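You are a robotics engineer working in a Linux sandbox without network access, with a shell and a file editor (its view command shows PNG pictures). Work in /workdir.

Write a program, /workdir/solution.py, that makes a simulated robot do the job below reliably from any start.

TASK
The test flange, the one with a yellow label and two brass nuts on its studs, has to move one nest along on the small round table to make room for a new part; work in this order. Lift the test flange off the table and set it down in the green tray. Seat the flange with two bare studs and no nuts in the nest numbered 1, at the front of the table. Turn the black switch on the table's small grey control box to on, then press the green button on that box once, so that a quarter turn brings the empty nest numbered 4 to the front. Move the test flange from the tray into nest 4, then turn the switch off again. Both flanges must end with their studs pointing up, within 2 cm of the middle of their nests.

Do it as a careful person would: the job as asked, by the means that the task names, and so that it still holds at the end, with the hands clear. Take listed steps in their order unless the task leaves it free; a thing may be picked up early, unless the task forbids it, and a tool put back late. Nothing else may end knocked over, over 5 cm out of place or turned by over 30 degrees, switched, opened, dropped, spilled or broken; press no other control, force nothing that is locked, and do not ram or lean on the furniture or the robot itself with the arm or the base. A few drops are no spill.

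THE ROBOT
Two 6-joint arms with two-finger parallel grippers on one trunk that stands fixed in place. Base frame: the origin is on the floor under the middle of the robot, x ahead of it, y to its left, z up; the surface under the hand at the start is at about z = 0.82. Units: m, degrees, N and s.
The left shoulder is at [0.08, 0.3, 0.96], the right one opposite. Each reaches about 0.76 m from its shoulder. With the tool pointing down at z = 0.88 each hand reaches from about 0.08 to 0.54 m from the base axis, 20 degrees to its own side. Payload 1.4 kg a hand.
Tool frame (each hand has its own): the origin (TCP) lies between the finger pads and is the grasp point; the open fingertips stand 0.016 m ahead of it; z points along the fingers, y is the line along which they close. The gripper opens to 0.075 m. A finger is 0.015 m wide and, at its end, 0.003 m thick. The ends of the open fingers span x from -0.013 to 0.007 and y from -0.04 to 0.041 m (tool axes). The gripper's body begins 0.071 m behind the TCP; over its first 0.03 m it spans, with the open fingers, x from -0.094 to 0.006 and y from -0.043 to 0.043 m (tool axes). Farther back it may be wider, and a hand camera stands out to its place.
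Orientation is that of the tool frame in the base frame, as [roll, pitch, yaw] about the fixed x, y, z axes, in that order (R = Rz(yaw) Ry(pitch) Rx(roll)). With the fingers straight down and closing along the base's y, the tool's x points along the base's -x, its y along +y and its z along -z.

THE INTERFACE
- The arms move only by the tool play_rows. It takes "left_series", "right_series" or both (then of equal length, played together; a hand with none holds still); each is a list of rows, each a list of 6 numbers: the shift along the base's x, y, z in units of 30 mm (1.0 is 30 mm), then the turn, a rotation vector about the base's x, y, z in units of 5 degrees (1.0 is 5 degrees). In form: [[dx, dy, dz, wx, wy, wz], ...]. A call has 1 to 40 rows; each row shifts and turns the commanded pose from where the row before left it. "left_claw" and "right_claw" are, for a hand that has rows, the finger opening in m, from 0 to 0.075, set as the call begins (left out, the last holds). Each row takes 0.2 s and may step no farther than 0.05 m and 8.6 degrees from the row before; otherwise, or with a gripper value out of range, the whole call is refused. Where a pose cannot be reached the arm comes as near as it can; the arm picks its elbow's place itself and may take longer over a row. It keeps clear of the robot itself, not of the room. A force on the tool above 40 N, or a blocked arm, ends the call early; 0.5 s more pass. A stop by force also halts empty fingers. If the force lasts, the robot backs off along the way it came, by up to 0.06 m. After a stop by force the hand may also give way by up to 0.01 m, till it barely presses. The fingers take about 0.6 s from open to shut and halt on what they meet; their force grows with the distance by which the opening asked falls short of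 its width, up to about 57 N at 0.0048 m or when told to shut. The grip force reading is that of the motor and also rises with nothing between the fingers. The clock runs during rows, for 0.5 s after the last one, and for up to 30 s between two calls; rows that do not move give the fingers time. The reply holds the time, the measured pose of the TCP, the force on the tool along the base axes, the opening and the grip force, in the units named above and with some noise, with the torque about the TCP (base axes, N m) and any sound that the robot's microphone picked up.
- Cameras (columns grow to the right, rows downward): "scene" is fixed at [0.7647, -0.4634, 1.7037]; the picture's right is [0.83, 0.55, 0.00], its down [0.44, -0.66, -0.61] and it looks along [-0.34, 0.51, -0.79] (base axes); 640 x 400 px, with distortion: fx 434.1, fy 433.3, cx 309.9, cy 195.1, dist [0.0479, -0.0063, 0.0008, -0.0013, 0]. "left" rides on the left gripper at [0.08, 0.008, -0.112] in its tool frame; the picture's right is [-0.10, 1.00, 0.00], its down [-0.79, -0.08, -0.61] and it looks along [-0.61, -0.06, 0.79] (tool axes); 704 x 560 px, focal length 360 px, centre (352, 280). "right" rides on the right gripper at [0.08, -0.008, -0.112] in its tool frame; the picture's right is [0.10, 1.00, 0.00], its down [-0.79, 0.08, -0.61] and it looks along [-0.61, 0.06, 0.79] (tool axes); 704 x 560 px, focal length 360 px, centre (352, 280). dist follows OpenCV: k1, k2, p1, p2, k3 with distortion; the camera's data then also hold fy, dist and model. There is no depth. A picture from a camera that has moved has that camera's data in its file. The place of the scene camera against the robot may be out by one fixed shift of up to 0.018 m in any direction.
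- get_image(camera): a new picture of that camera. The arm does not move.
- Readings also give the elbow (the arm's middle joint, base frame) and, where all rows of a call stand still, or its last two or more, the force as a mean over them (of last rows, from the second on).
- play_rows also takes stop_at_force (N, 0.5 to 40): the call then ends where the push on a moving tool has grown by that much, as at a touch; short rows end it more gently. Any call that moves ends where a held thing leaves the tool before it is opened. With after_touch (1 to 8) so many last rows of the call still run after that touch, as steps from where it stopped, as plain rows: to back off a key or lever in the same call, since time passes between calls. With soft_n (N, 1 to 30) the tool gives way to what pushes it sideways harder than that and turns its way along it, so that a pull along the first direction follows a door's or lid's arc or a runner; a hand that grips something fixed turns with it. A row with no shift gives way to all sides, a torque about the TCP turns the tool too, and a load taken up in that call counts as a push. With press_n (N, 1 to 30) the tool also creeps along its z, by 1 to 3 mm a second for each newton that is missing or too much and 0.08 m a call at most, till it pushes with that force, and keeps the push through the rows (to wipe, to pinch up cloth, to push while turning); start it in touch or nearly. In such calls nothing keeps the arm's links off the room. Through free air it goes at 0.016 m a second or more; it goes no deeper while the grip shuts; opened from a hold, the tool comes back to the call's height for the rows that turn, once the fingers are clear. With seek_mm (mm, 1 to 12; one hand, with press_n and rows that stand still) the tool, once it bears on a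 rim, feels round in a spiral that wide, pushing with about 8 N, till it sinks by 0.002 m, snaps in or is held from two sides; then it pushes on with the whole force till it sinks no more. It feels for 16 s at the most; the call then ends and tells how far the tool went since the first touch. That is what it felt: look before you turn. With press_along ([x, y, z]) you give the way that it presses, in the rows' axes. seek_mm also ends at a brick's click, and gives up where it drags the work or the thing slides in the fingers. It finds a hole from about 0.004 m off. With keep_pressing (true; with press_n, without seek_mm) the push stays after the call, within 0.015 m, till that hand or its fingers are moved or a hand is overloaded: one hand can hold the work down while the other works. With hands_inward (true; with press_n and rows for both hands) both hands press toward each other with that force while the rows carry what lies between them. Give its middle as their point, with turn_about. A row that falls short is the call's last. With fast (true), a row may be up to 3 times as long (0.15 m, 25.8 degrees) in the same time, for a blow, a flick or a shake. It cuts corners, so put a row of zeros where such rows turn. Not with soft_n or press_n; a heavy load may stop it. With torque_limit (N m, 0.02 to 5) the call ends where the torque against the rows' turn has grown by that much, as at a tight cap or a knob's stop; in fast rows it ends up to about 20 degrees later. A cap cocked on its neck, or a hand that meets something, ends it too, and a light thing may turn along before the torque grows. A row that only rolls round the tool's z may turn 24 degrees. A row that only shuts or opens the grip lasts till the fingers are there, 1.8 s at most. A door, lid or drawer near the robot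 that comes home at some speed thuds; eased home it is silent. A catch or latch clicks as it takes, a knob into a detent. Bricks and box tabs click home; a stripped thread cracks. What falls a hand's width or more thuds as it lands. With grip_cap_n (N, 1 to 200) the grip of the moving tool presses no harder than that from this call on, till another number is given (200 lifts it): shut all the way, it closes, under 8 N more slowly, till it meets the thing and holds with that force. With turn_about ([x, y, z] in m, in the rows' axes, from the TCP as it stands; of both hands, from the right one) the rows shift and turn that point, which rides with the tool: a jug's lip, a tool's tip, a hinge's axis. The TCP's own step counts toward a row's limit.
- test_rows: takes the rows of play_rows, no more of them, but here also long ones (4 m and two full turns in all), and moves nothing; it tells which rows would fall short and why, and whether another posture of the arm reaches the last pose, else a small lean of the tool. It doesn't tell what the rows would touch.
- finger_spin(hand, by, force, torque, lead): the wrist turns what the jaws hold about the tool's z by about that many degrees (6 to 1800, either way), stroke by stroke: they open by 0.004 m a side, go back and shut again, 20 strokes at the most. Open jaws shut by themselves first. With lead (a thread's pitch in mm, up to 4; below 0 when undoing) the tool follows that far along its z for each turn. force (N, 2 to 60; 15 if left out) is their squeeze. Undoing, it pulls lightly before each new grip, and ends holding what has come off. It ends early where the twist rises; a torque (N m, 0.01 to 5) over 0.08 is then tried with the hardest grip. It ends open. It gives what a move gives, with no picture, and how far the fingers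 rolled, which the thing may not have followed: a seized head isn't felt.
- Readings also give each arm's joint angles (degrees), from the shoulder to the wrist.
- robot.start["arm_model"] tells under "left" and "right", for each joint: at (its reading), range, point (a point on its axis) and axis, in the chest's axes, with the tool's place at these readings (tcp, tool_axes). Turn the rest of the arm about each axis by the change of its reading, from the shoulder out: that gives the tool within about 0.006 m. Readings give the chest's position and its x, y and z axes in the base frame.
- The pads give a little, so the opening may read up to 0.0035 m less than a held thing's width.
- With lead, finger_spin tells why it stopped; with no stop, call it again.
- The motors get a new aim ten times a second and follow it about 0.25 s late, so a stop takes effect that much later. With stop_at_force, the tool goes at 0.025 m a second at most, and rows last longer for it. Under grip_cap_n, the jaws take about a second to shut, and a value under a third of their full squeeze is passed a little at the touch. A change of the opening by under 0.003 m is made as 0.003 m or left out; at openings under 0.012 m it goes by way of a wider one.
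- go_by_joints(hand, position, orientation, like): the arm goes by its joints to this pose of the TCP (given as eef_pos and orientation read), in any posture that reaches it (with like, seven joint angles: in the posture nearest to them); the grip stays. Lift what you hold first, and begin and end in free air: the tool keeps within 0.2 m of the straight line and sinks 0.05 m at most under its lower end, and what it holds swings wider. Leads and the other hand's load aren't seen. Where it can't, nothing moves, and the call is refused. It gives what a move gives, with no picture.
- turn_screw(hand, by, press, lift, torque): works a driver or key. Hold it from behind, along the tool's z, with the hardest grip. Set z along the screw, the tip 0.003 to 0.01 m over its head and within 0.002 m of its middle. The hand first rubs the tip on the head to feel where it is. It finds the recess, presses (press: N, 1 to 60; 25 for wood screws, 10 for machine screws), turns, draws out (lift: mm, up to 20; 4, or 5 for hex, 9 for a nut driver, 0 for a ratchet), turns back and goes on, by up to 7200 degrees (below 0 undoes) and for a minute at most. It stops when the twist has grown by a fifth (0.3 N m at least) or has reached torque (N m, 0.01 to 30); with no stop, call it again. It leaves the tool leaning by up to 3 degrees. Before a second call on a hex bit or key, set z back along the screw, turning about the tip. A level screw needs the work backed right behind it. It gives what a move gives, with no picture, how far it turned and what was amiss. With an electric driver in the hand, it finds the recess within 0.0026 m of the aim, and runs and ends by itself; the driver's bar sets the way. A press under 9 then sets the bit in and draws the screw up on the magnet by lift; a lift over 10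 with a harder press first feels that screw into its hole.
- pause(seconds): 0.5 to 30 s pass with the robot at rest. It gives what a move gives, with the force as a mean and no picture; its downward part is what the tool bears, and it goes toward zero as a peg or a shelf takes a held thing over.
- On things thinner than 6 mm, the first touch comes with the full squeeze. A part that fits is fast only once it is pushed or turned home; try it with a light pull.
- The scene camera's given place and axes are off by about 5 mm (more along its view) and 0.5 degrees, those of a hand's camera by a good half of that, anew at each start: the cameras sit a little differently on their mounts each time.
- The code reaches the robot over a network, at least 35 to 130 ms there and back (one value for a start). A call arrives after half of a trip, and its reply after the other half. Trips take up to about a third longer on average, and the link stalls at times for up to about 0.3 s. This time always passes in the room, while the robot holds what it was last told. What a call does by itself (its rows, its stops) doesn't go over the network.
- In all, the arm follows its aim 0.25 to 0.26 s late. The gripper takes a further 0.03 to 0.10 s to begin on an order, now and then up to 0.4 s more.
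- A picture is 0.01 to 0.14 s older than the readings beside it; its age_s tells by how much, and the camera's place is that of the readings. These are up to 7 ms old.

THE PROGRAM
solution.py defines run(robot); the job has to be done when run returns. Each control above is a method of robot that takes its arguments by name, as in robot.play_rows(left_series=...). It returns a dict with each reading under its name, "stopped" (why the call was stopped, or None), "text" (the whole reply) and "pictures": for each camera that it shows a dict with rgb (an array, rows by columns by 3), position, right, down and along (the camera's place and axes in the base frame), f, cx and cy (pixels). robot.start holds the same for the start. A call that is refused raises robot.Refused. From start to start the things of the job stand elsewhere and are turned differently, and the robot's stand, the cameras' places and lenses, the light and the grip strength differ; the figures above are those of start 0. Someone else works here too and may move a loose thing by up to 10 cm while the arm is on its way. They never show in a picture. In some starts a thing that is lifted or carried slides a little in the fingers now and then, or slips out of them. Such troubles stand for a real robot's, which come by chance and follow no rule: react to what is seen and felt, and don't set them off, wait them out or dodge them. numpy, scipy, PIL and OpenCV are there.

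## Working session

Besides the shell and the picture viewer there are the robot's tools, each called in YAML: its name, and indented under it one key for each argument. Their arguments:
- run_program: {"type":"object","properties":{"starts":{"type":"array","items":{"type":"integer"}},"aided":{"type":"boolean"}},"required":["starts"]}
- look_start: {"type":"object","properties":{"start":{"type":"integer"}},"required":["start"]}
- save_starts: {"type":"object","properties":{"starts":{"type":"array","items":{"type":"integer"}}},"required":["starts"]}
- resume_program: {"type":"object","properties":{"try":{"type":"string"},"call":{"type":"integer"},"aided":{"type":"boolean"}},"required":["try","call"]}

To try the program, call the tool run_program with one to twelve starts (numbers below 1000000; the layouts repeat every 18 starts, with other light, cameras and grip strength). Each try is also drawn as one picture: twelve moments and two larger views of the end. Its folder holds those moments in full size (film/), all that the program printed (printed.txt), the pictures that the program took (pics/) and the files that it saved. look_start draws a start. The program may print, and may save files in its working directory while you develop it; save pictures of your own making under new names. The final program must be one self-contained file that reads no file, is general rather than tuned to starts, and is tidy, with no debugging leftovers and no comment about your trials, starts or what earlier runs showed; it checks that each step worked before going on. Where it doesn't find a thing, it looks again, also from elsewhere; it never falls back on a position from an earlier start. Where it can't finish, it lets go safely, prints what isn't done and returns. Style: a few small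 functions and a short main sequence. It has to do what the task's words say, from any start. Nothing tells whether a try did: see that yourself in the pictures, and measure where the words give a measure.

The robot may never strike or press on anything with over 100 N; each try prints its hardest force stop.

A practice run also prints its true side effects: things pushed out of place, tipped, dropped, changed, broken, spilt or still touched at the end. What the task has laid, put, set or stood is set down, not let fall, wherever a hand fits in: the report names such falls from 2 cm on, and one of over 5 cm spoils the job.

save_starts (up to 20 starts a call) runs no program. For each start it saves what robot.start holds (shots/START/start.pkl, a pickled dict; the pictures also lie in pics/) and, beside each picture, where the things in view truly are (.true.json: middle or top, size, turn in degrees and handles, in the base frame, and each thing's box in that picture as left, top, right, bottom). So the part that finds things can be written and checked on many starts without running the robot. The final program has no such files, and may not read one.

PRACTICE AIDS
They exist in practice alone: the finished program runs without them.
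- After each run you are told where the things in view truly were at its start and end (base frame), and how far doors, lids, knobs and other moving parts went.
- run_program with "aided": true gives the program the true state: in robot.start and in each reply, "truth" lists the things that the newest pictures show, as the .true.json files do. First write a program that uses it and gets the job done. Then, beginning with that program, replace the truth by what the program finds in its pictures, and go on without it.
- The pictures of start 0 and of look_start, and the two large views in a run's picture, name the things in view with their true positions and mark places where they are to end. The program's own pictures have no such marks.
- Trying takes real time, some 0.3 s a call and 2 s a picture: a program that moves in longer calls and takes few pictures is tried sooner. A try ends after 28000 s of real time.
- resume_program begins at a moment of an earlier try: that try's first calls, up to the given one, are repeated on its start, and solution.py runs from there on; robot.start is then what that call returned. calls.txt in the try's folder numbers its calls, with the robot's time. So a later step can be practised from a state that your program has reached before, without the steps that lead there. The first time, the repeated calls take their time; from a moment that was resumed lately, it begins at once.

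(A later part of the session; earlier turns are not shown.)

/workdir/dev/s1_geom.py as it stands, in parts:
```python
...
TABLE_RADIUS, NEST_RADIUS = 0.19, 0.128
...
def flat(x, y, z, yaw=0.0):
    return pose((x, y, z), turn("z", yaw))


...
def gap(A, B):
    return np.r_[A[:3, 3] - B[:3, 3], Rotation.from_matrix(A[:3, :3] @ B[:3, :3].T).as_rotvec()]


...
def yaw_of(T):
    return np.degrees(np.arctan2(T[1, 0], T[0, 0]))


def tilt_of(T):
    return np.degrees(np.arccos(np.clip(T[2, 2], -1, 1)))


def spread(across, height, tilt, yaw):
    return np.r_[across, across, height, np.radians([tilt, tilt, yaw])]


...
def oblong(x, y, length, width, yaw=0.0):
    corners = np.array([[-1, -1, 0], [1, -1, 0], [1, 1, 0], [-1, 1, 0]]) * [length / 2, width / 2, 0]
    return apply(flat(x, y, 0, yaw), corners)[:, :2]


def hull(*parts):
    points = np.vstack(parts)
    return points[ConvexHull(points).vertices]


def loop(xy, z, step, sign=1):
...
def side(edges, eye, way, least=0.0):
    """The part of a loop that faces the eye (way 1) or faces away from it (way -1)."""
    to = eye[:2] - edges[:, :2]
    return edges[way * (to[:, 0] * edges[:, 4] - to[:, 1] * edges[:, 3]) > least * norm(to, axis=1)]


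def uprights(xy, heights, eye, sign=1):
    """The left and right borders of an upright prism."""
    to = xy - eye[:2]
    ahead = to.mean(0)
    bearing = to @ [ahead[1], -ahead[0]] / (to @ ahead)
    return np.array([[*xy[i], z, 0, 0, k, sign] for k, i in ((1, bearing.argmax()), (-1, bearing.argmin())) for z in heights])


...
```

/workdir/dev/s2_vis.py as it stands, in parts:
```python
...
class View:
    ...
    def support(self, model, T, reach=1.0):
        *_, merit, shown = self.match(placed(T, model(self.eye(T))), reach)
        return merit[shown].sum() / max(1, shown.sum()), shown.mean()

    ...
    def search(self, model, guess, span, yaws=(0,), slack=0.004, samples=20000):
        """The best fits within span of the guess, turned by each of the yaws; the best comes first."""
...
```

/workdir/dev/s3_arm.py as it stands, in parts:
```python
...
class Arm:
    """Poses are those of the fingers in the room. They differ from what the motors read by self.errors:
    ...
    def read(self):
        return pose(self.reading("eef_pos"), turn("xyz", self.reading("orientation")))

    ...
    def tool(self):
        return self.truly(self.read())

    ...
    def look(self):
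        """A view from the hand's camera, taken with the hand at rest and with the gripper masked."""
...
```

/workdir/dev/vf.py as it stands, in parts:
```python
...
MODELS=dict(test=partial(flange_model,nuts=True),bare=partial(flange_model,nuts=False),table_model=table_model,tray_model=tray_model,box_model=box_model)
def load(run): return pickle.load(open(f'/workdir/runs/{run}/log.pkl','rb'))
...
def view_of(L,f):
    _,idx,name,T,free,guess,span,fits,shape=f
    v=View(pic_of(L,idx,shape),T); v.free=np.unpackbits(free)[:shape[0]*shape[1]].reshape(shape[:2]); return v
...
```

```bash
cd /workdir/dev; cat > b3.py <<'E'
__name__='x'; exec(open('/workdir/dev/vf.py').read())
D=[]
for run in('005_start1','006_start15','006_start17','006_start2'):
    L,F=load(run)
    for f in F:
        if f[0]=='fit' and f[2]=='box_model' and f[1]>0 and f[8][0]>400:
            now=[t['now'] for t in L[f[1]][2]['truth'] if 'power switch' in t['name']][0]
            D.append((run,f[1],view_of(L,f),f[7][0][0],45-now,L[f[1]][3][:5]))
def model(p):
    l,w,z,c,lz,l0,l1,lw=p
    def m(eye):
        top=hull(oblong(0,0,l,w-2*c),oblong(0,0,l-2*c,w))
        return np.vstack([side(loop(top,z,0.002),eye,-1),uprights(top,np.linspace(0.012,0.021,6),eye),loop(oblong((l0+l1)/2,0,l1-l0,lw),lz,0.0015,-1)])
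    return m
def score(p): m=model(p); return np.mean([v.support(m,B@flat(0,0,0,a),0.8)[0] for _,_,v,B,a,_ in D])
p=np.array([.030,.008,.0230,.0015,.024,.0035,.0135,.0025]); best=score(p); print(best)
for st in(.001,.0005,.0005,.00025,.00025):
    for i in range(len(p)):
        for d in(st,-st):
            while True:
                q=p.copy(); q[i]+=d
                if q[3]<.0002: break
                s=score(q)
                if s>best+1e-4: p,best=q,s
                else: break
    print(round(best,3),(p*1000).round(2))
m=model(p); A=np.arange(-60,61,3.)
for run,i,v,B,a,who in D:
    s=[v.support(m,B@flat(0,0,0,x),1.2)[0] for x in A]
    fit=v.search(m,B,spread(.002,.001,.3,10),range(-45,46,15),.001,3000)[0]
    print(run,i,who,round(a),A[np.argmax(s)],round(max(s),2),'|',round(yaw_of(inv(B)@fit.pose)),round(fit.support,2))
E
python3 b3.py
cat > n1.py <<'E'
__name__='x'; exec(open('/workdir/dev/vf.py').read())
for run,idxs in(('005_start1',(114,)),('006_start15',(73,2)),('006_start17',(73,2)),('006_start2',(71,))):
    L,F=load(run); table=[f for f in F if f[0]=='fit' and f[2]=='table_model' and f[6][0]<0.02][0][5]
    for i in idxs:
        f=[f for f in F if f[0]=='fit' and f[1]==i and f[2]=='table_model'][0]; v=view_of(L,f); v.T=table@inv(f[7][0][0])@v.T
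        out=[]
        for k in (0,1,3):
            N=table@flat(0,0,0,90*k)@flat(-NEST_RADIUS,0,0,90)
            fit=v.search(MODELS['bare'],N,spread(.012,.004,3,6),slack=.002,samples=5000)[0]
            out.append(f"nest{k}: ring {v.support(ring_model,N,1.5)[0]:.2f} flange {fit.support:.2f} shown {fit.shown:.2f}")
        print(run,i,' | '.join(out))
# holder's own view of the table
class Stub:
    def __init__(s,st): s.start=st
for run in('006_start15','006_start17','006_start2'):
    L,F=load(run); table=[f for f in F if f[0]=='fit' and f[2]=='table_model' and f[6][0]<0.02][0][5]
    for i,(n,kw,r,who) in enumerate(L):
        if n=='get_image' and who.startswith('seat') and L[i-1][0]=='get_image':
            hand=kw['camera']; a=Arm(Stub(L[0][2]),hand); pl=[f for f in F if f[0]=='play' and f[2]==hand and f[1]<i][-1]; a.bias=pl[5]; a.state=L[pl[1]][2]
            class RB:
                def get_image(s,camera): return r
            a.robot=RB(); v=a.look()
            fits=v.search(table_model,table,spread(.03,.02,3,4),slack=.006,samples=8000); g=gap(fits[0].pose,table)
            print(run,i,hand,'z',round(a.tool()[2,3],3),'lean',round(180-tilt_of(a.tool())),[round(f.support,2) for f in fits[:3]],round(fits[0].shown,2),(g[:3]*1000).round(1),np.degrees(g[3:]).round(1))
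E
python3 n1.py
```

```text
0.45470652772046155
0.531 [31.   8.  23.   1.5 25.   3.5 13.5  2.5]
0.535 [30.5  8.  23.   1.5 25.   3.5 13.5  3. ]
0.536 [30.5  8.  23.   1.5 25.   3.  13.5  3. ]
0.547 [30.75  8.   23.25  1.75 25.    2.75 13.    3.  ]
0.552 [30.75  8.   23.25  1.75 25.    2.25 13.    2.75]
005_start1 87 look_ 45 45.0 0.75 | 45 0.77
005_start1 89 hover 45 45.0 0.4 | 44 0.48
005_start1 101 look_ -45 -45.0 0.72 | -45 0.73
005_start1 103 hover -45 -45.0 0.56 | -46 0.64
005_start1 139 look_ -45 -45.0 0.69 | -45 0.71
006_start15 54 look_ 45 45.0 0.61 | 45 0.63
006_start15 56 hover 45 45.0 0.73 | 45 0.75
006_start15 64 look_ -45 -45.0 0.63 | -44 0.63
006_start15 66 hover -45 -45.0 0.75 | -44 0.73
006_start15 119 look_ -45 -42.0 0.58 | -42 0.53
006_start15 121 hover -45 -45.0 0.63 | -43 0.58
006_start15 130 look_ 44 45.0 0.62 | 43 0.7
006_start17 53 look_ 45 45.0 0.73 | 44 0.77
006_start17 55 hover 45 45.0 0.65 | 46 0.64
006_start17 63 look_ -45 -45.0 0.74 | -45 0.73
006_start17 65 hover -45 -42.0 0.53 | -47 0.65
006_start17 157 look_ -45 -45.0 0.65 | -46 0.66
006_start17 159 hover -45 -45.0 0.67 | -44 0.69
006_start17 171 look_ 45 45.0 0.67 | 44 0.74
006_start2 52 look_ 45 45.0 0.75 | 45 0.79
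006_start2 54 hover 45 45.0 0.75 | 46 0.82
006_start2 62 look_ -45 -45.0 0.68 | -47 0.66
006_start2 64 hover -45 -42.0 0.68 | -46 0.72
006_start2 102 look_ -45 -45.0 0.64 | -46 0.64
006_start2 104 hover -45 -45.0 0.66 | -46 0.59
006_start2 116 look_ 45 45.0 0.69 | 43 0.72
005_start1 114 nest0: ring 0.60 flange 0.27 shown 0.83 | nest1: ring 0.00 flange 0.29 shown 0.18 | nest3: ring 0.43 flange 0.61 shown 0.64
006_start15 73 nest0: ring 0.80 flange 0.23 shown 1.00 | nest1: ring 0.51 flange 0.56 shown 0.74 | nest3: ring 0.36 flange 0.83 shown 0.40
006_start15 2 nest0: ring 0.44 flange 0.60 shown 0.74 | nest1: ring 0.52 flange 0.43 shown 0.67 | nest3: ring 0.89 flange 0.25 shown 0.82
006_start17 73 nest0: ring 0.47 flange 0.58 shown 1.00 | nest1: ring 0.83 flange 0.31 shown 0.93 | nest3: ring 0.01 flange 0.31 shown 0.25
006_start17 2 nest0: ring 0.42 flange 0.28 shown 1.00 | nest1: ring 0.46 flange 0.44 shown 0.76 | nest3: ring 0.75 flange 0.32 shown 0.35
006_start2 71 nest0: ring 0.67 flange 0.26 shown 0.89 | nest1: ring 0.59 flange 0.60 shown 0.79 | nest3: ring 0.53 flange 0.38 shown 0.25
006_start15 36 right z 0.967 lean 38 [np.float64(0.51), np.float64(0.51), np.float64(0.51)] 0.68 [ 9.4  5.6 10. ] [ 0.1 -0.7 -0.4]
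006_start15 42 right z 0.924 lean 32 [np.float64(0.52), np.float64(0.52), np.float64(0.52)] 0.68 [ -2.7   2.4 -15.7] [-1.   2.  -0.1]
006_start15 101 left z 0.97 lean 48 [np.float64(0.45), np.float64(0.45)] 0.92 [1.4 5.1 0.8] [0.1 0.3 0.3]
006_start15 107 left z 0.93 lean 47 [np.float64(0.51), np.float64(0.47), np.float64(0.4)] 0.83 [0.5 5.  2.3] [-0.1  0.   0.3]
006_start17 35 right z 0.958 lean 54 [np.float64(0.45), np.float64(0.4), np.float64(0.31)] 1.0 [-1.9  2.4  9. ] [ 0.2  0.  -0.5]
006_start17 40 right z 0.935 lean 55 [np.float64(0.44), np.float64(0.43), np.float64(0.31)] 0.97 [-1.5  2.5 10.5] [ 0.5 -0.1 -0.6]
006_start17 85 left z 0.963 lean 52 [np.float64(0.4), np.float64(0.39), np.float64(0.38)] 0.97 [ 0.4 -0.8  3.7] [-0.2 -0.   0.3]
006_start17 89 left z 0.942 lean 54 [np.float64(0.34), np.float64(0.34), np.float64(0.28)] 0.94 [ 0.8 -0.9  4.9] [-0.3 -0.1  0.3]
006_start17 110 left z 0.96 lean 56 [np.float64(0.42), np.float64(0.42), np.float64(0.3)] 0.93 [1.5 2.5 0.6] [-0.   0.1  0.5]
006_start17 114 left z 0.928 lean 56 [np.float64(0.29), np.float64(0.27), np.float64(0.27)] 0.97 [ 4.7 -2.3 -7. ] [4.8 7.2 0. ]
006_start17 139 left z 0.957 lean 54 [np.float64(0.38), np.float64(0.38), np.float64(0.23)] 0.97 [ 1.3 -4.   0.7] [ 0.   0.  -0.1]
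006_start17 145 left z 0.938 lean 54 [np.float64(0.38), np.float64(0.36), np.float64(0.24)] 0.96 [ 1.2 -1.4  0.3] [ 0.  -0.1  0.1]
006_start2 32 right z 0.963 lean 43 [np.float64(0.5), np.float64(0.5), np.float64(0.49)] 0.91 [6.1 0.9 7.5] [-0.2 -0.3 -0.3]
006_start2 40 right z 0.944 lean 48 [np.float64(0.43), np.float64(0.43), np.float64(0.22)] 0.88 [ 4.7 -1.8  9.4] [-0.2 -0.4 -1.4]
006_start2 83 left z 0.962 lean 41 [np.float64(0.46), np.float64(0.46), np.float64(0.46)] 0.76 [ 0.4 -2.8  5. ] [-0.5 -0.1 -0.1]
006_start2 90 left z 0.944 lean 45 [np.float64(0.48), np.float64(0.47), np.float64(0.47)] 0.79 [-0.1 -2.4  5.6] [-0.6 -0.1 -0.4]
```

```bash
cd /workdir/dev; ls -la; cat build.sh; cat s1_geom.py
```

```text
total 300
drwxr-xr-x 3 agent agent  4096 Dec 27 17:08 .
drwxr-xr-x 8 agent agent  4096 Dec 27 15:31 ..
-rw-r--r-- 1 agent agent  3859 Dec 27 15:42 arm.py
-rw-r--r-- 1 agent agent   589 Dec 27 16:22 b1.py
-rw-r--r-- 1 agent agent   966 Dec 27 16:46 b2.py
-rw-r--r-- 1 agent agent  1514 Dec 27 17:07 b3.py
-rwxr-xr-x 1 agent agent   267 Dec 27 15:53 build.sh
-rw-r--r-- 1 agent agent 48127 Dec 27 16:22 clean.py
-rw-r--r-- 1 agent agent  1279 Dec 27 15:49 devlib.py
-rw-r--r-- 1 agent agent  1289 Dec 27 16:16 ds.py
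-rw-r--r-- 1 agent agent  1121 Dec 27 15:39 dv.py
-rw-r--r-- 1 agent agent   805 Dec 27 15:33 e1.py
-rw-r--r-- 1 agent agent  1648 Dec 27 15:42 e2.py
-rw-r--r-- 1 agent agent  2947 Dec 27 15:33 explib.py
-rw-r--r-- 1 agent agent   825 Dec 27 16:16 f1.py
-rw-r--r-- 1 agent agent  1013 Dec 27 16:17 f2.py
-rw-r--r-- 1 agent agent   967 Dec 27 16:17 f3.py
-rw-r--r-- 1 agent agent  2043 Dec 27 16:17 fm.py
-rw-r--r-- 1 agent agent   864 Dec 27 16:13 j1.py
-rw-r--r-- 1 agent agent  2986 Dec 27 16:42 j2.py
-rw-r--r-- 1 agent agent  2469 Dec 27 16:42 j3.py
-rw-r--r-- 1 agent agent   560 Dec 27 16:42 j4.py
-rw-r--r-- 1 agent agent  1191 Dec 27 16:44 j5.py
-rw-r--r-- 1 agent agent  1672 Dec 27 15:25 kin.py
-rw-r--r-- 1 agent agent  1433 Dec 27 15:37 m1.py
-rw-r--r-- 1 agent agent  1709 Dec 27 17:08 n1.py
drwxr-xr-x 3 agent agent  4096 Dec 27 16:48 old
-rw-r--r-- 1 agent agent   695 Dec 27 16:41 q1.py
-rw-r--r-- 1 agent agent  8516 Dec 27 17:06 s1_geom.py
-rw-r--r-- 1 agent agent  7599 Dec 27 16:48 s2_vis.py
-rw-r--r-- 1 agent agent 10197 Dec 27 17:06 s3_arm.py
-rw-r--r-- 1 agent agent 14178 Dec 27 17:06 s4_cell.py
-rw-r--r-- 1 agent agent 10297 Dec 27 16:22 s5_task.py
-rw-r--r-- 1 agent agent   957 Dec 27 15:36 sheet.py
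-rw-r--r-- 1 agent agent  3175 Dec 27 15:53 shim.py
-rw-r--r-- 1 agent agent   746 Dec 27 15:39 t1.py
-rw-r--r-- 1 agent agent  1288 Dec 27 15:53 t10.py
-rw-r--r-- 1 agent agent   884 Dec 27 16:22 t11.py
-rw-r--r-- 1 agent agent  1431 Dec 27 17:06 t12.py
-rw-r--r-- 1 agent agent  1266 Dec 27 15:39 t2.py
-rw-r--r-- 1 agent agent  1239 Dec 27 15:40 t3.py
-rw-r--r-- 1 agent agent   457 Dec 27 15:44 t4.py
-rw-r--r-- 1 agent agent  1554 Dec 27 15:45 t5.py
-rw-r--r-- 1 agent agent  1890 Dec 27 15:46 t6.py
-rw-r--r-- 1 agent agent  1471 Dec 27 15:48 t7.py
-rw-r--r-- 1 agent agent  1332 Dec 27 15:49 t8.py
-rw-r--r-- 1 agent agent   903 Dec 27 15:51 t9.py
-rw-r--r-- 1 agent agent  1423 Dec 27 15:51 tune.py
-rw-r--r-- 1 agent agent  1301 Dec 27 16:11 vf.py
-rw-r--r-- 1 agent agent  9574 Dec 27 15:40 vis.py
-rw-r--r-- 1 agent agent  1386 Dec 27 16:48 x1.py
-rw-r--r-- 1 agent agent   452 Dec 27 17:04 x1a.py
#!/bin/bash
cd /workdir/dev; cat s1_geom.py s2_vis.py s3_arm.py s4_cell.py s5_task.py > clean.py
if [ "$1" == clean ]; then cp clean.py ../solution.py; else cat clean.py shim.py $1 > ../solution.py; fi
python3 -c "import ast;ast.parse(open('../solution.py').read())"
"""Moves the test flange one nest along on the round table and seats the bare flange in its place.

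Things are found by fitting their outlines to the edges in a picture. The round table is the common
landmark for the three cameras. The arms are soft, so each aim allows for the load on the hand.
"""
from dataclasses import dataclass
from functools import partial
from itertools import product

import cv2
import numpy as np
from numpy.linalg import inv, norm
from scipy.spatial import ConvexHull
from scipy.spatial.transform import Rotation

BENCH, TRAY_FLOOR, TRAY_RIM, BOX_TOP, TABLE_TOP = 0.82, 0.823, 0.86, 0.86, 0.888
TABLE_RADIUS, NEST_RADIUS = 0.19, 0.128
TRAY_HALF = np.array([0.13, 0.095])
STUD, STUD_TOP = 0.046, 0.034
BUTTON = np.array([0.0, -0.061, 0.009])
OFF, ON = 45.0, -45.0
TRAVEL_HEIGHT = 0.96
LEAST_BEND, EASY_BEND = 21.0, 32.0
OPEN, AJAR = 0.075, 0.04
TIP, PINCH = np.array([0.006, 0, 0.016]), np.array([0.006, 0, 0.009])  # points on the fingers' lower edge


class Stuck(Exception):
    """A step cannot be finished."""


# ---------------------------------------------------------------- poses (4 x 4, single or stacked)

def pose(p=(0, 0, 0), R=np.eye(3)):
    T = np.zeros(np.broadcast_shapes(np.shape(p)[:-1], np.shape(R)[:-2]) + (4, 4))
    T[..., :3, :3], T[..., :3, 3], T[..., 3, 3] = R, p, 1
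    return T


def turn(axes, angles):
    return Rotation.from_euler(axes, angles, degrees=True).as_matrix()


def unit(v):
    return v / norm(v, axis=-1, keepdims=True)


def dot(a, b):
    return (a * b).sum(-1, keepdims=True)


def flat(x, y, z, yaw=0.0):
    return pose((x, y, z), turn("z", yaw))


def hand_pose(p, heading, lean):
    """Fingers down and then leaned outward toward the heading, closing level."""
    return pose(p, turn("ZY", np.stack(np.broadcast_arrays(heading, 180.0 - np.asarray(lean)), -1)))


def apply(T, X):
    return np.asarray(X, float) @ np.swapaxes(T[..., :3, :3], -1, -2) + (T[:3, 3] if T.ndim == 2 else T[:, None, :3, 3])


def nudge(T, d):
    """The pose shifted by d[:3] and turned on the spot by the rotation vector d[3:]."""
    return pose(T[..., :3, 3] + d[..., :3], Rotation.from_rotvec(d[..., 3:]).as_matrix() @ T[..., :3, :3])


def gap(A, B):
    return np.r_[A[:3, 3] - B[:3, 3], Rotation.from_matrix(A[:3, :3] @ B[:3, :3].T).as_rotvec()]


def lifted(T, dz):
    return pose((0, 0, dz)) @ T


def apart(A, B):
    return norm(A[:2, 3] - B[:2, 3])


def yaw_of(T):
    return np.degrees(np.arctan2(T[1, 0], T[0, 0]))


def tilt_of(T):
    return np.degrees(np.arccos(np.clip(T[2, 2], -1, 1)))


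def spread(across, height, tilt, yaw):
    return np.r_[across, across, height, np.radians([tilt, tilt, yaw])]


# ---------------------------------------------------------------- outlines
# An edge is a row of point (3), direction (3) and sign (1: darker on its left, -1: lighter, 0: either).
# A model gives the edges of a thing that show from an eye point, both in the thing's own frame.

def circle(x, y, r, n=72):
    a = np.arange(n) * 2 * np.pi / n
    return np.c_[x + r * np.cos(a), y + r * np.sin(a)]


def oblong(x, y, length, width, yaw=0.0):
    corners = np.array([[-1, -1, 0], [1, -1, 0], [1, 1, 0], [-1, 1, 0]]) * [length / 2, width / 2, 0]
    return apply(flat(x, y, 0, yaw), corners)[:, :2]


def hull(*parts):
    points = np.vstack(parts)
    return points[ConvexHull(points).vertices]


def loop(xy, z, step, sign=1):
    xy = np.vstack([xy, xy[:1]])
    s = np.r_[0, np.cumsum(norm(np.diff(xy, axis=0), axis=1))]
    n = max(4, round(s[-1] / step))
    at = (np.arange(n) + 0.5) * s[-1] / n
    a, b = (np.c_[np.interp(at + e, s, xy[:, 0]), np.interp(at + e, s, xy[:, 1])] for e in (-1e-4, 1e-4))
    return np.c_[(a + b) / 2, np.full(n, z), (b - a) / norm(b - a, axis=1)[:, None], np.zeros(n), np.full(n, sign)]


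def placed(T, edges):
    return np.c_[apply(T, edges[:, :3]), edges[:, 3:6] @ T[:3, :3].T, edges[:, 6]]


def side(edges, eye, way, least=0.0):
    """The part of a loop that faces the eye (way 1) or faces away from it (way -1)."""
    to = eye[:2] - edges[:, :2]
    return edges[way * (to[:, 0] * edges[:, 4] - to[:, 1] * edges[:, 3]) > least * norm(to, axis=1)]


def uprights(xy, heights, eye, sign=1):
    """The left and right borders of an upright prism."""
    to = xy - eye[:2]
    ahead = to.mean(0)
    bearing = to @ [ahead[1], -ahead[0]] / (to @ ahead)
    return np.array([[*xy[i], z, 0, 0, k, sign] for k, i in ((1, bearing.argmax()), (-1, bearing.argmin())) for z in heights])


def not_behind(edges, eye, x, radius, height):
    """The edges that a post at (x, 0) does not hide."""
    ray = eye - edges[:, :3]
    t = (([x, 0] - edges[:, :2]) * ray[:, :2]).sum(1) / (ray[:, :2] ** 2).sum(1)
    near = edges[:, :3] + t[:, None] * ray
    return edges[(t < 0) | (norm(near[:, :2] - [x, 0], axis=1) > radius) | (near[:, 2] > height)]


PLATE = hull(circle(0, 0, 0.0355), circle(STUD, 0, 0.0127), circle(-STUD, 0, 0.0127))
FINGER = np.array([[-0.035, 0.002, -0.014], [-0.0064, 0.0006, 0.016], [0.006, 0.0006, 0.016],
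                   [0.006, 0.0031, 0.016], [0.006, 0.006, -0.004], [0.006, 0.015, -0.03]])


def flange_model(eye, nuts):
    close, bore = norm(eye) < 0.25, circle(0, 0, 0.0238)
    floor = side(loop(bore, 0, 0.005, -1), eye, -1, 0.5)
    floor = floor[norm(floor[:, :2] + (eye[:2] - floor[:, :2]) * 0.006 / max(eye[2], 0.007), axis=1) < 0.024]
    plate = [floor, side(loop(circle(0, 0, 0.0244), 0.006, 0.005, 0), eye, 1),
             side(loop(PLATE, 0.0058, 0.005, 0), eye, -1), side(loop(PLATE, 0.0004, 0.005, 0 if close else 1), eye, 1)]
    if close:
        plate += [side(loop(PLATE, 0.0052, 0.005, -1), eye, 1, 0.2), side(loop(bore, 0.0042, 0.005), eye, -1, 0.3)]
    plate, posts = np.vstack(plate), []
    for x in (STUD, -STUD):
        plate = not_behind(plate, eye, x, 0.006, STUD_TOP)
        posts += [uprights(circle(x, 0, 0.0047), np.arange(0.017 if nuts else 0.010, 0.0315, 0.002 if close else 0.004), eye, 0),
                  side(loop(circle(x, 0, 0.0038), STUD_TOP + 0.0004, 0.002, 0), eye, -1, 0.3)]
        if nuts:
            plate, nut = not_behind(plate, eye, x, 0.011, 0.016), circle(x, 0, 0.0097, 6)
            posts += [side(loop(nut, 0.0062, 0.0032), eye, 1, 0.2), uprights(nut, (0.008, 0.010, 0.012), eye)]
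            if close:
                posts.append(side(loop(nut, 0.014, 0.0032, -1), eye, 1, 0.2))
    return np.vstack([plate] + posts)


def ring_model(eye):
    """The dark ring that shows in an empty nest."""
    return np.vstack([loop(circle(0, 0, 0.034), 0, 0.006), loop(circle(0, 0, 0.024), 0, 0.006, -1)])


def table_model(eye):
    quarter = [loop(oblong(-0.066, 0, 0.022, 0.022), 0, 0.0055)]
    for a, b in product((1, -1), repeat=2):
        quarter.append(loop(oblong(a * 0.029 - NEST_RADIUS, b * 0.038, 0.007, 0.028, a * b * 29), 0.001, 0.007))
    quarters = [placed(flat(0, 0, 0, yaw), np.vstack(quarter)) for yaw in (0, 90, 180, 270)]
    return np.vstack(quarters + [loop(circle(0, 0, TABLE_RADIUS, 180), -0.0005, 0.012, 0), loop(circle(0, 0, 0.03), 0.001, 0.008)])


def tray_model(eye):
    rim, foot = (hull(*[circle(x, y, 0.014) for x, y in oblong(0, 0, *(2 * TRAY_HALF - less))]) for less in (0.029, 0.037))
    return np.vstack([side(loop(rim, TRAY_RIM - BENCH, 0.008), eye, -1), side(loop(foot, 0, 0.008), eye, 1)])


def box_model(eye):
    """Display, labels, button and the foot of the switch, about the axis of the switch."""
    button = circle(*BUTTON[:2], 0.0108)
    return np.vstack([loop(oblong(0.0533, -0.0272, 0.0196, 0.0888), 0, 0.005),
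                      loop(oblong(-0.0265, 0, 0.0104, 0.046), 0, 0.006, -1),
                      loop(oblong(-0.0223, BUTTON[1], 0.0104, 0.042), 0, 0.006, -1),
                      side(loop(button, 0.0083, 0.003), eye, -1), side(loop(button, 0.0016, 0.003), eye, 1),
                      side(loop(circle(0, 0, 0.0133), 0.002, 0.003), eye, 1)])


def blade_model(eye):
    blade = oblong(0, 0, 0.031, 0.0085)
    return np.vstack([side(loop(blade, 0.0233, 0.002), eye, -1), uprights(blade, np.linspace(0.012, 0.021, 6), eye),
                      side(loop(oblong(0.009, 0, 0.011, 0.0025), 0.024, 0.0015, -1), eye, 1, 0.3)])


def fingers_model(eye):
    edges = []
    for k in (1, -1):
        corners = (FINGER + [0, OPEN / 2, 0]) * [1, k, 1]
        for a, b, n in zip(corners, corners[1:], (10, 4, 2, 7, 8)):
            edges += [[*(a + (i + 0.5) / n * (b - a)), *((b - a) / norm(b - a)), -k] for i in range(n)]
    return np.array(edges)
```

```bash
cd /workdir/dev; cat s2_vis.py
```

```text
# ---------------------------------------------------------------- fitting outlines to pictures

@dataclass
class Fit:
    pose: np.ndarray
    support: float
    shown: float


def camera_pose(picture):
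    axes = np.array([picture["right"], picture["down"], picture["along"]]).T
    return pose(picture["position"], Rotation.from_matrix(axes).as_matrix())


class View:
    """A picture with its camera's pose, its gradients, and a mask of where it shows the room."""

    def __init__(self, picture, T, green=False):
        self.picture, self.T = picture, T
        self.K = np.array([[picture["f"], 0, picture["cx"] - 0.5], [0, picture.get("fy", picture["f"]), picture["cy"] - 0.5], [0, 0, 1]])
        rgb = cv2.undistort(np.ascontiguousarray(picture["rgb"], np.uint8), self.K, np.array(picture.get("dist", np.zeros(5)), float))
        self.colour = np.log(cv2.GaussianBlur(np.float32(rgb), (0, 0), 0.8) + 20)
        shade = np.maximum(self.colour[..., 0], self.colour[..., 2]) - self.colour[..., 1] if green else self.colour.min(2)
        self.gx, self.gy = cv2.Sobel(shade, -1, 1, 0, scale=0.125), cv2.Sobel(shade, -1, 0, 1, scale=0.125)
        self.free = np.pad(np.ones(np.subtract(shade.shape, 6), np.uint8), 3)

    def green(self):
        """The same view with the edges of green things only."""
        view = View(self.picture, self.T, green=True)
        view.free = self.free
        return view

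    def hide(self, points):
        points = points[apply(inv(self.T), points)[:, 2] > 0.01]
        if len(points):
            outline = [cv2.convexHull(np.int32(self.project(points)))]
            cv2.fillPoly(self.free, outline, 0)
            cv2.polylines(self.free, outline, True, 0, 7)

    def eye(self, T):
        return apply(inv(T), self.T[:3, 3])

    def project(self, X):
        c = (X - self.T[:3, 3]) @ self.T[:3, :3]
        return c[..., :2] / np.maximum(c[..., 2:], 0.01) * self.K.diagonal()[:2] + self.K[:2, 2]

    def ground(self, uv, z):
        ray = self.T[:3, :3] @ inv(self.K) @ [*uv, 1]
        return self.T[:3, 3] + ray * (z - self.T[2, 3]) / ray[2]

    def normals(self, X, D):
        uv = self.project(X)
        d = self.project(X + 1e-4 * D) - uv
        return uv, d[..., ::-1] * [-1, 1] / (norm(d, axis=-1, keepdims=True) + 1e-12)

    @staticmethod
    def sample(image, uv):
        grid = np.float32(uv).reshape(len(uv), -1, 2)
        return cv2.remap(image, grid, None, cv2.INTER_LINEAR).reshape(uv.shape[:-1] + image.shape[2:])

    def match(self, edges, reach):
        """For each edge: pixel, normal, offset to the best edge of the picture, its merit, and whether it shows."""
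        uv, n = self.normals(edges[:, :3], edges[:, 3:6])
        offsets = np.arange(-2 * reach, 2 * reach + 0.01, 0.25 if reach < 3 else 0.5)
        line = uv[:, None] + offsets[:, None] * n[:, None]
        gx, gy = self.sample(self.gx, line), self.sample(self.gy, line)
        g = gx * n[:, :1] + gy * n[:, 1:]
        g = np.where(edges[:, 6:] == 0, np.abs(g), g * edges[:, 6:]).clip(0)
        peak = np.pad((g[:, 1:-1] >= g[:, :-2]) & (g[:, 1:-1] > g[:, 2:]), ((0, 0), (1, 1))) * self.sample(self.free, line)
        size = np.hypot(gx, gy) + 1e-6
        merit = peak * g ** 2 / (size ** 2 + 0.02 ** 2) * (g / size) ** 4 * np.exp(-0.5 * (offsets / reach) ** 2)
        best = np.argmax(merit * np.sqrt(g), 1)
        return uv, n, offsets[best], merit[np.arange(len(edges)), best], self.sample(self.free, uv) > 0

    def support(self, model, T, reach=1.0):
        *_, merit, shown = self.match(placed(T, model(self.eye(T))), reach)
        return merit[shown].sum() / max(1, shown.sum()), shown.mean()

    def refine(self, model, T, prior, sigma, reach):
        """Pulls the model onto the picture's edges from up to about reach pixels away."""
        for reach in np.geomspace(reach, 1, 7):
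            edges = placed(T, model(self.eye(T)))
            uv, n, offset, merit, shown = self.match(edges, reach)
            slope = np.stack([((self.project(edges[:, :3] + 1e-5 * e) - uv) * n).sum(1) / 1e-5 for e in np.eye(3)], 1)
            J, step = np.c_[slope, np.cross(edges[:, :3] - T[:3, 3], slope)], np.zeros(6)
            for _ in range(4):
                w = shown * merit / (1 + ((offset - J @ step) / (0.6 * reach)) ** 2) / max(1.5, reach) ** 2
                step = np.linalg.solve(J.T @ (J * w[:, None]) + np.diag(sigma ** -2.0), J.T @ (w * offset) - gap(T, prior) / sigma ** 2)
            T = nudge(T, step)
        return Fit(T, *self.support(model, T))

    def edge_maps(self, reach):
        """How clearly an edge of each of 16 directions lies within reach of each pixel: signed, then unsigned."""
        size = np.hypot(self.gx, self.gy) + 1e-6
        strength = self.free * size ** 2 / (size ** 2 + 0.025 ** 2)
        disc = cv2.getStructuringElement(cv2.MORPH_ELLIPSE, (2 * reach + 1,) * 2)
        maps = []
        for a in np.arange(16) * np.pi / 8:
            along = ((self.gx * np.cos(a) + self.gy * np.sin(a)) / size).clip(0) ** 16
            maps.append(cv2.blur(cv2.dilate(np.float32(strength * along), disc), (reach | 1,) * 2))
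        signed = np.array(maps)
        unsigned = np.maximum(signed, np.roll(signed, 8, 0))
        return np.concatenate([m - 0.7 * m.mean(0) for m in (signed, unsigned)]) * self.free

    def best_nudges(self, maps, model, T, nudges, count):
        edges = model(self.eye(T))
        edges = edges[np.linspace(0, len(edges) - 1, min(len(edges), 130)).astype(int)]
        scores = []
        for part in np.array_split(nudges, 1 + len(nudges) // 3000):
            poses = nudge(T, part)
            ways = edges[:, 3:6] * np.where(edges[:, 6:] < 0, -1, 1) @ np.swapaxes(poses[:, :3, :3], 1, 2)
            uv, n = self.normals(apply(poses, edges[:, :3]), ways)
            k = np.rint(np.arctan2(n[..., 1], n[..., 0]) * 8 / np.pi).astype(int) % 16 + 16 * (edges[:, 6] == 0)
            u, v = (np.rint(uv[..., i]).clip(0, maps.shape[2 - i] - 1).astype(int) for i in (0, 1))
            scores.extend(maps[k, v, u].mean(1))
        return [(scores[i], nudge(T, nudges[i])) for i in np.argsort(scores)[:-count - 1:-1]]

    def search(self, model, guess, span, yaws=(0,), slack=0.004, samples=20000):
        """The best fits within span of the guess, turned by each of the yaws; the best comes first."""
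        rng = np.random.default_rng(0)
        reach = int(np.clip(round(slack * self.K[0, 0] / norm(self.eye(guess))), 1, 8))
        maps, rough, distinct = self.edge_maps(reach), [], []
        for yaw in yaws:
            prior = pose(guess[:3, 3], turn("z", yaw) @ guess[:3, :3])
            nudges = rng.uniform(-1, 1, (samples // len(yaws), 6)) * span
            rough += [(score, T, prior) for score, T in self.best_nudges(maps, model, prior, nudges, 60)]
        for score, T, prior in sorted(rough, key=lambda r: -r[0]):
            if len(distinct) < 24 and all(apart(T, U) > 2 * slack or abs(yaw_of(T) - yaw_of(U)) > 10 for _, U, _ in distinct):
                distinct.append((score, T, prior))
        for i, (score, T, prior) in enumerate(distinct):
            for scale in (1, 0.7, 0.5):
                nudges = rng.normal(size=(200, 6)) * scale * np.minimum(span / 2, spread(slack, slack, 1.7, 3.5))
                (score, T), = self.best_nudges(maps, model, T, np.vstack([np.zeros(6), nudges]), 1)
            distinct[i] = score, T, prior
        fits = [self.refine(model, T, prior, 0.7 * span, reach) for _, T, prior in sorted(distinct, key=lambda r: -r[0])[:6]]
        return sorted(fits, key=lambda fit: -fit.support * fit.shown)
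```

```bash
cd /workdir/dev; cat s3_arm.py
```

```text
# ---------------------------------------------------------------- one arm

STIFFNESS = np.array([80, 80, 80, 10, 10, 10])  # N m per rad, from the shoulder to the tool's roll
FINGER_HULL = np.vstack([FINGER, [[0.007, 0.034, -0.058], [-0.075, 0.002, -0.058], [-0.075, 0.034, -0.058]]])
BODY_HULL = np.array(list(product((0.007, -0.094), (-0.075, 0.075), (-0.058, -0.085))))


class Arm:
    """Poses are those of the fingers in the room. They differ from what the motors read by self.errors:
    an angle for each joint, then a small shift and turn of the tool, learnt from looking at the round table."""

    def __init__(self, robot, hand, readings):
        self.robot, self.hand, self.readings = robot, hand, readings
        self.errors, self.load = np.zeros(12), None
        self.doubt = np.diag(np.r_[np.radians([0.7, 1.3, 1.8, 2.2, 2, 2.5]), spread(0.002, 0.003, 0.3, 0.3)] ** 2)
        self.aim = self.target = self.read()
        model = readings["arm_model"][hand]
        points = np.array(model["point"]) + readings["chest position"]
        axis = np.array(model["axis"][5])
        wrist = points[5] + (points[6] - points[5]) @ axis * axis
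        self.base = np.r_[points[0, :2], points[1, 2]]
        self.links = [norm(b - a) for a, b in zip([self.base, *points[[1, 3, 4]]], [*points[[1, 3, 4]], wrist])]
        self.wrist = np.array(model["tool_axes"]) @ (wrist - model["tcp"] - readings["chest position"])
        picture = robot.start["pictures"][hand]
        self.mount = inv(self.read()) @ camera_pose(picture)
        fingers = View(picture, self.mount).refine(fingers_model, np.eye(4), np.eye(4), spread(0.003, 0.003, 0.3, 0.3), 9)
        self.lens = inv(fingers.pose) @ self.mount if fingers.support > 0.5 else self.mount

    def reading(self, name):
        return self.readings[f"{self.hand}_{name}"]

    def read(self):
        return pose(self.reading("eef_pos"), turn("xyz", self.reading("orientation")))

    def holds(self):
        return self.reading("opening") > 0.003

    def bearing(self, p):
        return np.degrees(np.arctan2(p[..., 1] - self.base[1], p[..., 0] - self.base[0]))

    def posture(self, read):
        """For poses as read: the elbow's bend in degrees (0 where a joint is at its limit), and how the tool
        shifts and turns with each of the twelve errors."""
        offset, upper, fore, hand = self.links
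        R, up = read[..., :3, :3], np.array([0.0, 0.0, 1.0])
        wrist, z = read[..., :3, 3] + R @ self.wrist, R[..., 2]
        out = unit((wrist - self.base) * [1, 1, 0])
        across = np.cross(up, out)
        link = unit(z - dot(z, across) * across)
        shoulder, knuckle, swing = self.base + offset * out, wrist - hand * link, np.cross(across, link)
        u, h = dot(knuckle - shoulder, out), dot(knuckle - shoulder, up)
        bend = np.arccos(((u ** 2 + h ** 2 - upper ** 2 - fore ** 2) / (2 * upper * fore)).clip(-1, 1))
        rise = np.arctan2(u, h) - np.arctan2(fore * np.sin(bend), upper + fore * np.cos(bend))
        elbow = shoulder + upper * (np.sin(rise) * out + np.cos(rise) * up)
        pitch = np.degrees(np.pi - np.arctan2(dot(link, out), -dot(link, up)) - rise - bend) - 13.75
        free = (bend < 2.7) & (np.abs(pitch) < 83) & (np.abs(dot(z, across)) < 0.9) & (dot(swing, R[..., 0]) > -0.2) & (u > 0.03)
        joints = [(self.base, up + 0 * z), (shoulder, across), (elbow, across), (knuckle, across), (wrist, swing), (wrist, z)]
        columns = [(np.cross(axis, read[..., :3, 3] - pivot), axis) for pivot, axis in joints]
        columns += [(R[..., i], 0 * z) for i in range(3)] + [(0 * z, R[..., i]) for i in range(3)]
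        return (np.degrees(bend) * free)[..., 0], np.stack([np.concatenate(column, -1) for column in columns], -1)

    def truly(self, read):
        return nudge(read, self.posture(read)[1] @ self.errors)

    def tool(self):
        return self.truly(self.read())

    def as_read(self, T):
        read = T
        for _ in range(3):
            read = nudge(T, -self.posture(read)[1] @ self.errors)
        return read

    def bend(self, T):
        return self.posture(self.as_read(T))[0]

    def reaches(self, T):
        """With the elbow nearly straight, the arm misses its aims and friction reads as a large force."""
        return self.bend(T) > LEAST_BEND

    def raised(self, T, height):
        """The pose raised to at least that height, and drawn back as far as the arm's reach asks."""
        back = np.arange(0, 0.1, 0.003)[:, None] * unit(np.r_[self.base[:2] - T[:2, 3], 0])
        poses = pose(back) @ lifted(T, max(0.0, height - T[2, 3]))
        return poses[self.reaches(poses).argmax()]

    def aim_for(self, T):
        """The pose to command so that the joints give way to T under the load (upward force, point on the tool)."""
        read = self.as_read(T)
        if self.load is None:
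            return read
        force, J = np.array([0, 0, self.load[0]]), self.posture(read)[1][:, :6]
        return nudge(read, -J @ (np.r_[force, np.cross(T[:3, :3] @ self.load[1], force)] @ J / STIFFNESS))

    def play(self, aims, step=0.03, claw=None, rest=0):
        """Runs the commanded pose through the aims; false if the move ended early."""
        rows = []
        for aim in aims:
            d = gap(aim, self.aim)
            n = int(np.ceil(max(norm(d[:3]) / step, norm(d[3:]) / (3.5 * step), 1e-9)))
            rows += [list(np.r_[d[:3] / 0.03, np.degrees(d[3:]) / 5] / n)] * n
            self.aim = aim
        rows += [[0.0] * 6] * rest
        grip = {} if claw is None else {f"{self.hand}_claw": claw}
        for first in range(0, len(rows), 40):
            self.readings.update(self.robot.play_rows(**{f"{self.hand}_series": rows[first:first + 40]}, **grip))
            if self.readings["stopped"] or "out of reach" in self.readings["text"]:
                self.recover()
                return False
        return True

    def recover(self):
        """After a move that ended early, commands a known pose a little above the hand."""
        if not self.holds():
            self.load = None
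        self.target = self.raised(self.tool(), self.tool()[2, 3] + 0.015)
        self.aim = self.aim_for(self.target)
        angles = Rotation.from_matrix(self.aim[:3, :3]).as_euler("xyz", degrees=True)
        try:
            self.readings.update(self.robot.go_by_joints(hand=self.hand, position=list(self.aim[:3, 3]), orientation=list(angles),
                                                         like=self.reading("joint angles")))
        except self.robot.Refused:
            self.target = self.tool()
            self.aim = self.aim_for(self.target)

    def move(self, *targets, **how):
        self.target = targets[-1]
        return self.play([self.aim_for(T) for T in targets], **how)

    def travel(self, T, **how):
        """Goes to T by way of the travel height, unless it is close by."""
        near = norm(gap(T, self.target) * [1, 1, 0, 0.15, 0.15, 0.15]) < 0.025
        return self.move(*([] if near else [self.raised(U, TRAVEL_HEIGHT) for U in (self.target, T)]), T, **how)

    def settle(self, across=0.002, height=0.002):
        """Takes out what friction has left between the hand and its target, harder where the hand sticks."""
        last = np.inf
        for _ in range(6):
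            d = gap(self.target, self.tool())
            if norm(d[:2]) < across and abs(d[2]) < height:
                break
            last, d[2] = d[2], d[2] * (1.6 if abs(d[2] - last) < 0.001 else 0.85)
            aim = nudge(self.aim, d)
            if norm(gap(aim, self.aim_for(self.target))[:3]) > 0.035 or not self.play([aim]):
                return False
        return True

    def descend(self, T, **within):
        """Comes down to T from above; the hand may overshoot, so the last bit is left to settling."""
        if not self.move(lifted(T, 0.006), step=0.012):
            return False
        self.target = T
        return self.settle(**within)

    def fingers(self, opening):
        return self.play([], claw=opening, rest=3)

    def look(self):
        """A view from the hand's camera, taken with the hand at rest and with the gripper masked."""
        for _ in range(3):
            picture = self.robot.get_image(camera=self.hand)["pictures"][self.hand]
            read = camera_pose(picture) @ inv(self.mount)
            if norm(gap(read, self.read())[:3]) < 0.002:
                break
            self.play([], rest=2)
        view = View(picture, self.lens)
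        for k in (1, -1):
            view.hide((FINGER_HULL + [0, self.reading("opening") / 2, 0]) * [1, k, 1])
        view.hide(BODY_HULL)
        view.T = self.truly(read) @ self.lens
        return view

    def correct(self, view, seen, true, across=0.0007):
        """Refines the errors so that a landmark appears where it truly is; gives where it appears then."""
        read, target = camera_pose(view.picture) @ inv(self.mount), self.as_read(self.target)
        local, before, H = inv(view.T @ inv(self.lens)) @ seen, self.errors, self.posture(read)[1]
        H[:3] += np.cross(H[3:].T, true[:3, 3] - read[:3, 3]).T
        self.doubt[6:, 6:] += np.diag(spread(0.001, 0.001, 0.1, 0.1) ** 2)
        gain = self.doubt @ H.T @ inv(H @ self.doubt @ H.T + np.diag(spread(across, 0.0007, 0.25, 0.25) ** 2))
        for _ in range(3):
            self.errors = before + gain @ (gap(true, self.truly(read) @ local) + H @ (self.errors - before))
        self.doubt -= gain @ H @ self.doubt
        view.T, self.target = self.truly(read) @ self.lens, self.truly(target)
        return self.truly(read) @ local

    def vantage(self, p, distance, height, lean, swing=0.0):
        """A pose from which the hand's camera sees the point p."""
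        heading = self.bearing(p) + swing
        spot = np.r_[p[:2] - distance * turn("z", heading)[:2, 0], height]
        poses = hand_pose(spot, heading, np.arange(lean, 60, 2.0))
        return self.raised(poses[(self.bend(poses) > EASY_BEND).argmax()], height)

    def park(self):
        home = hand_pose([0.33, 1.1 * self.base[1], 1.02], 0, 25)
        if norm(gap(home, self.target)) > 0.03:
            self.travel(home, claw=OPEN)
```

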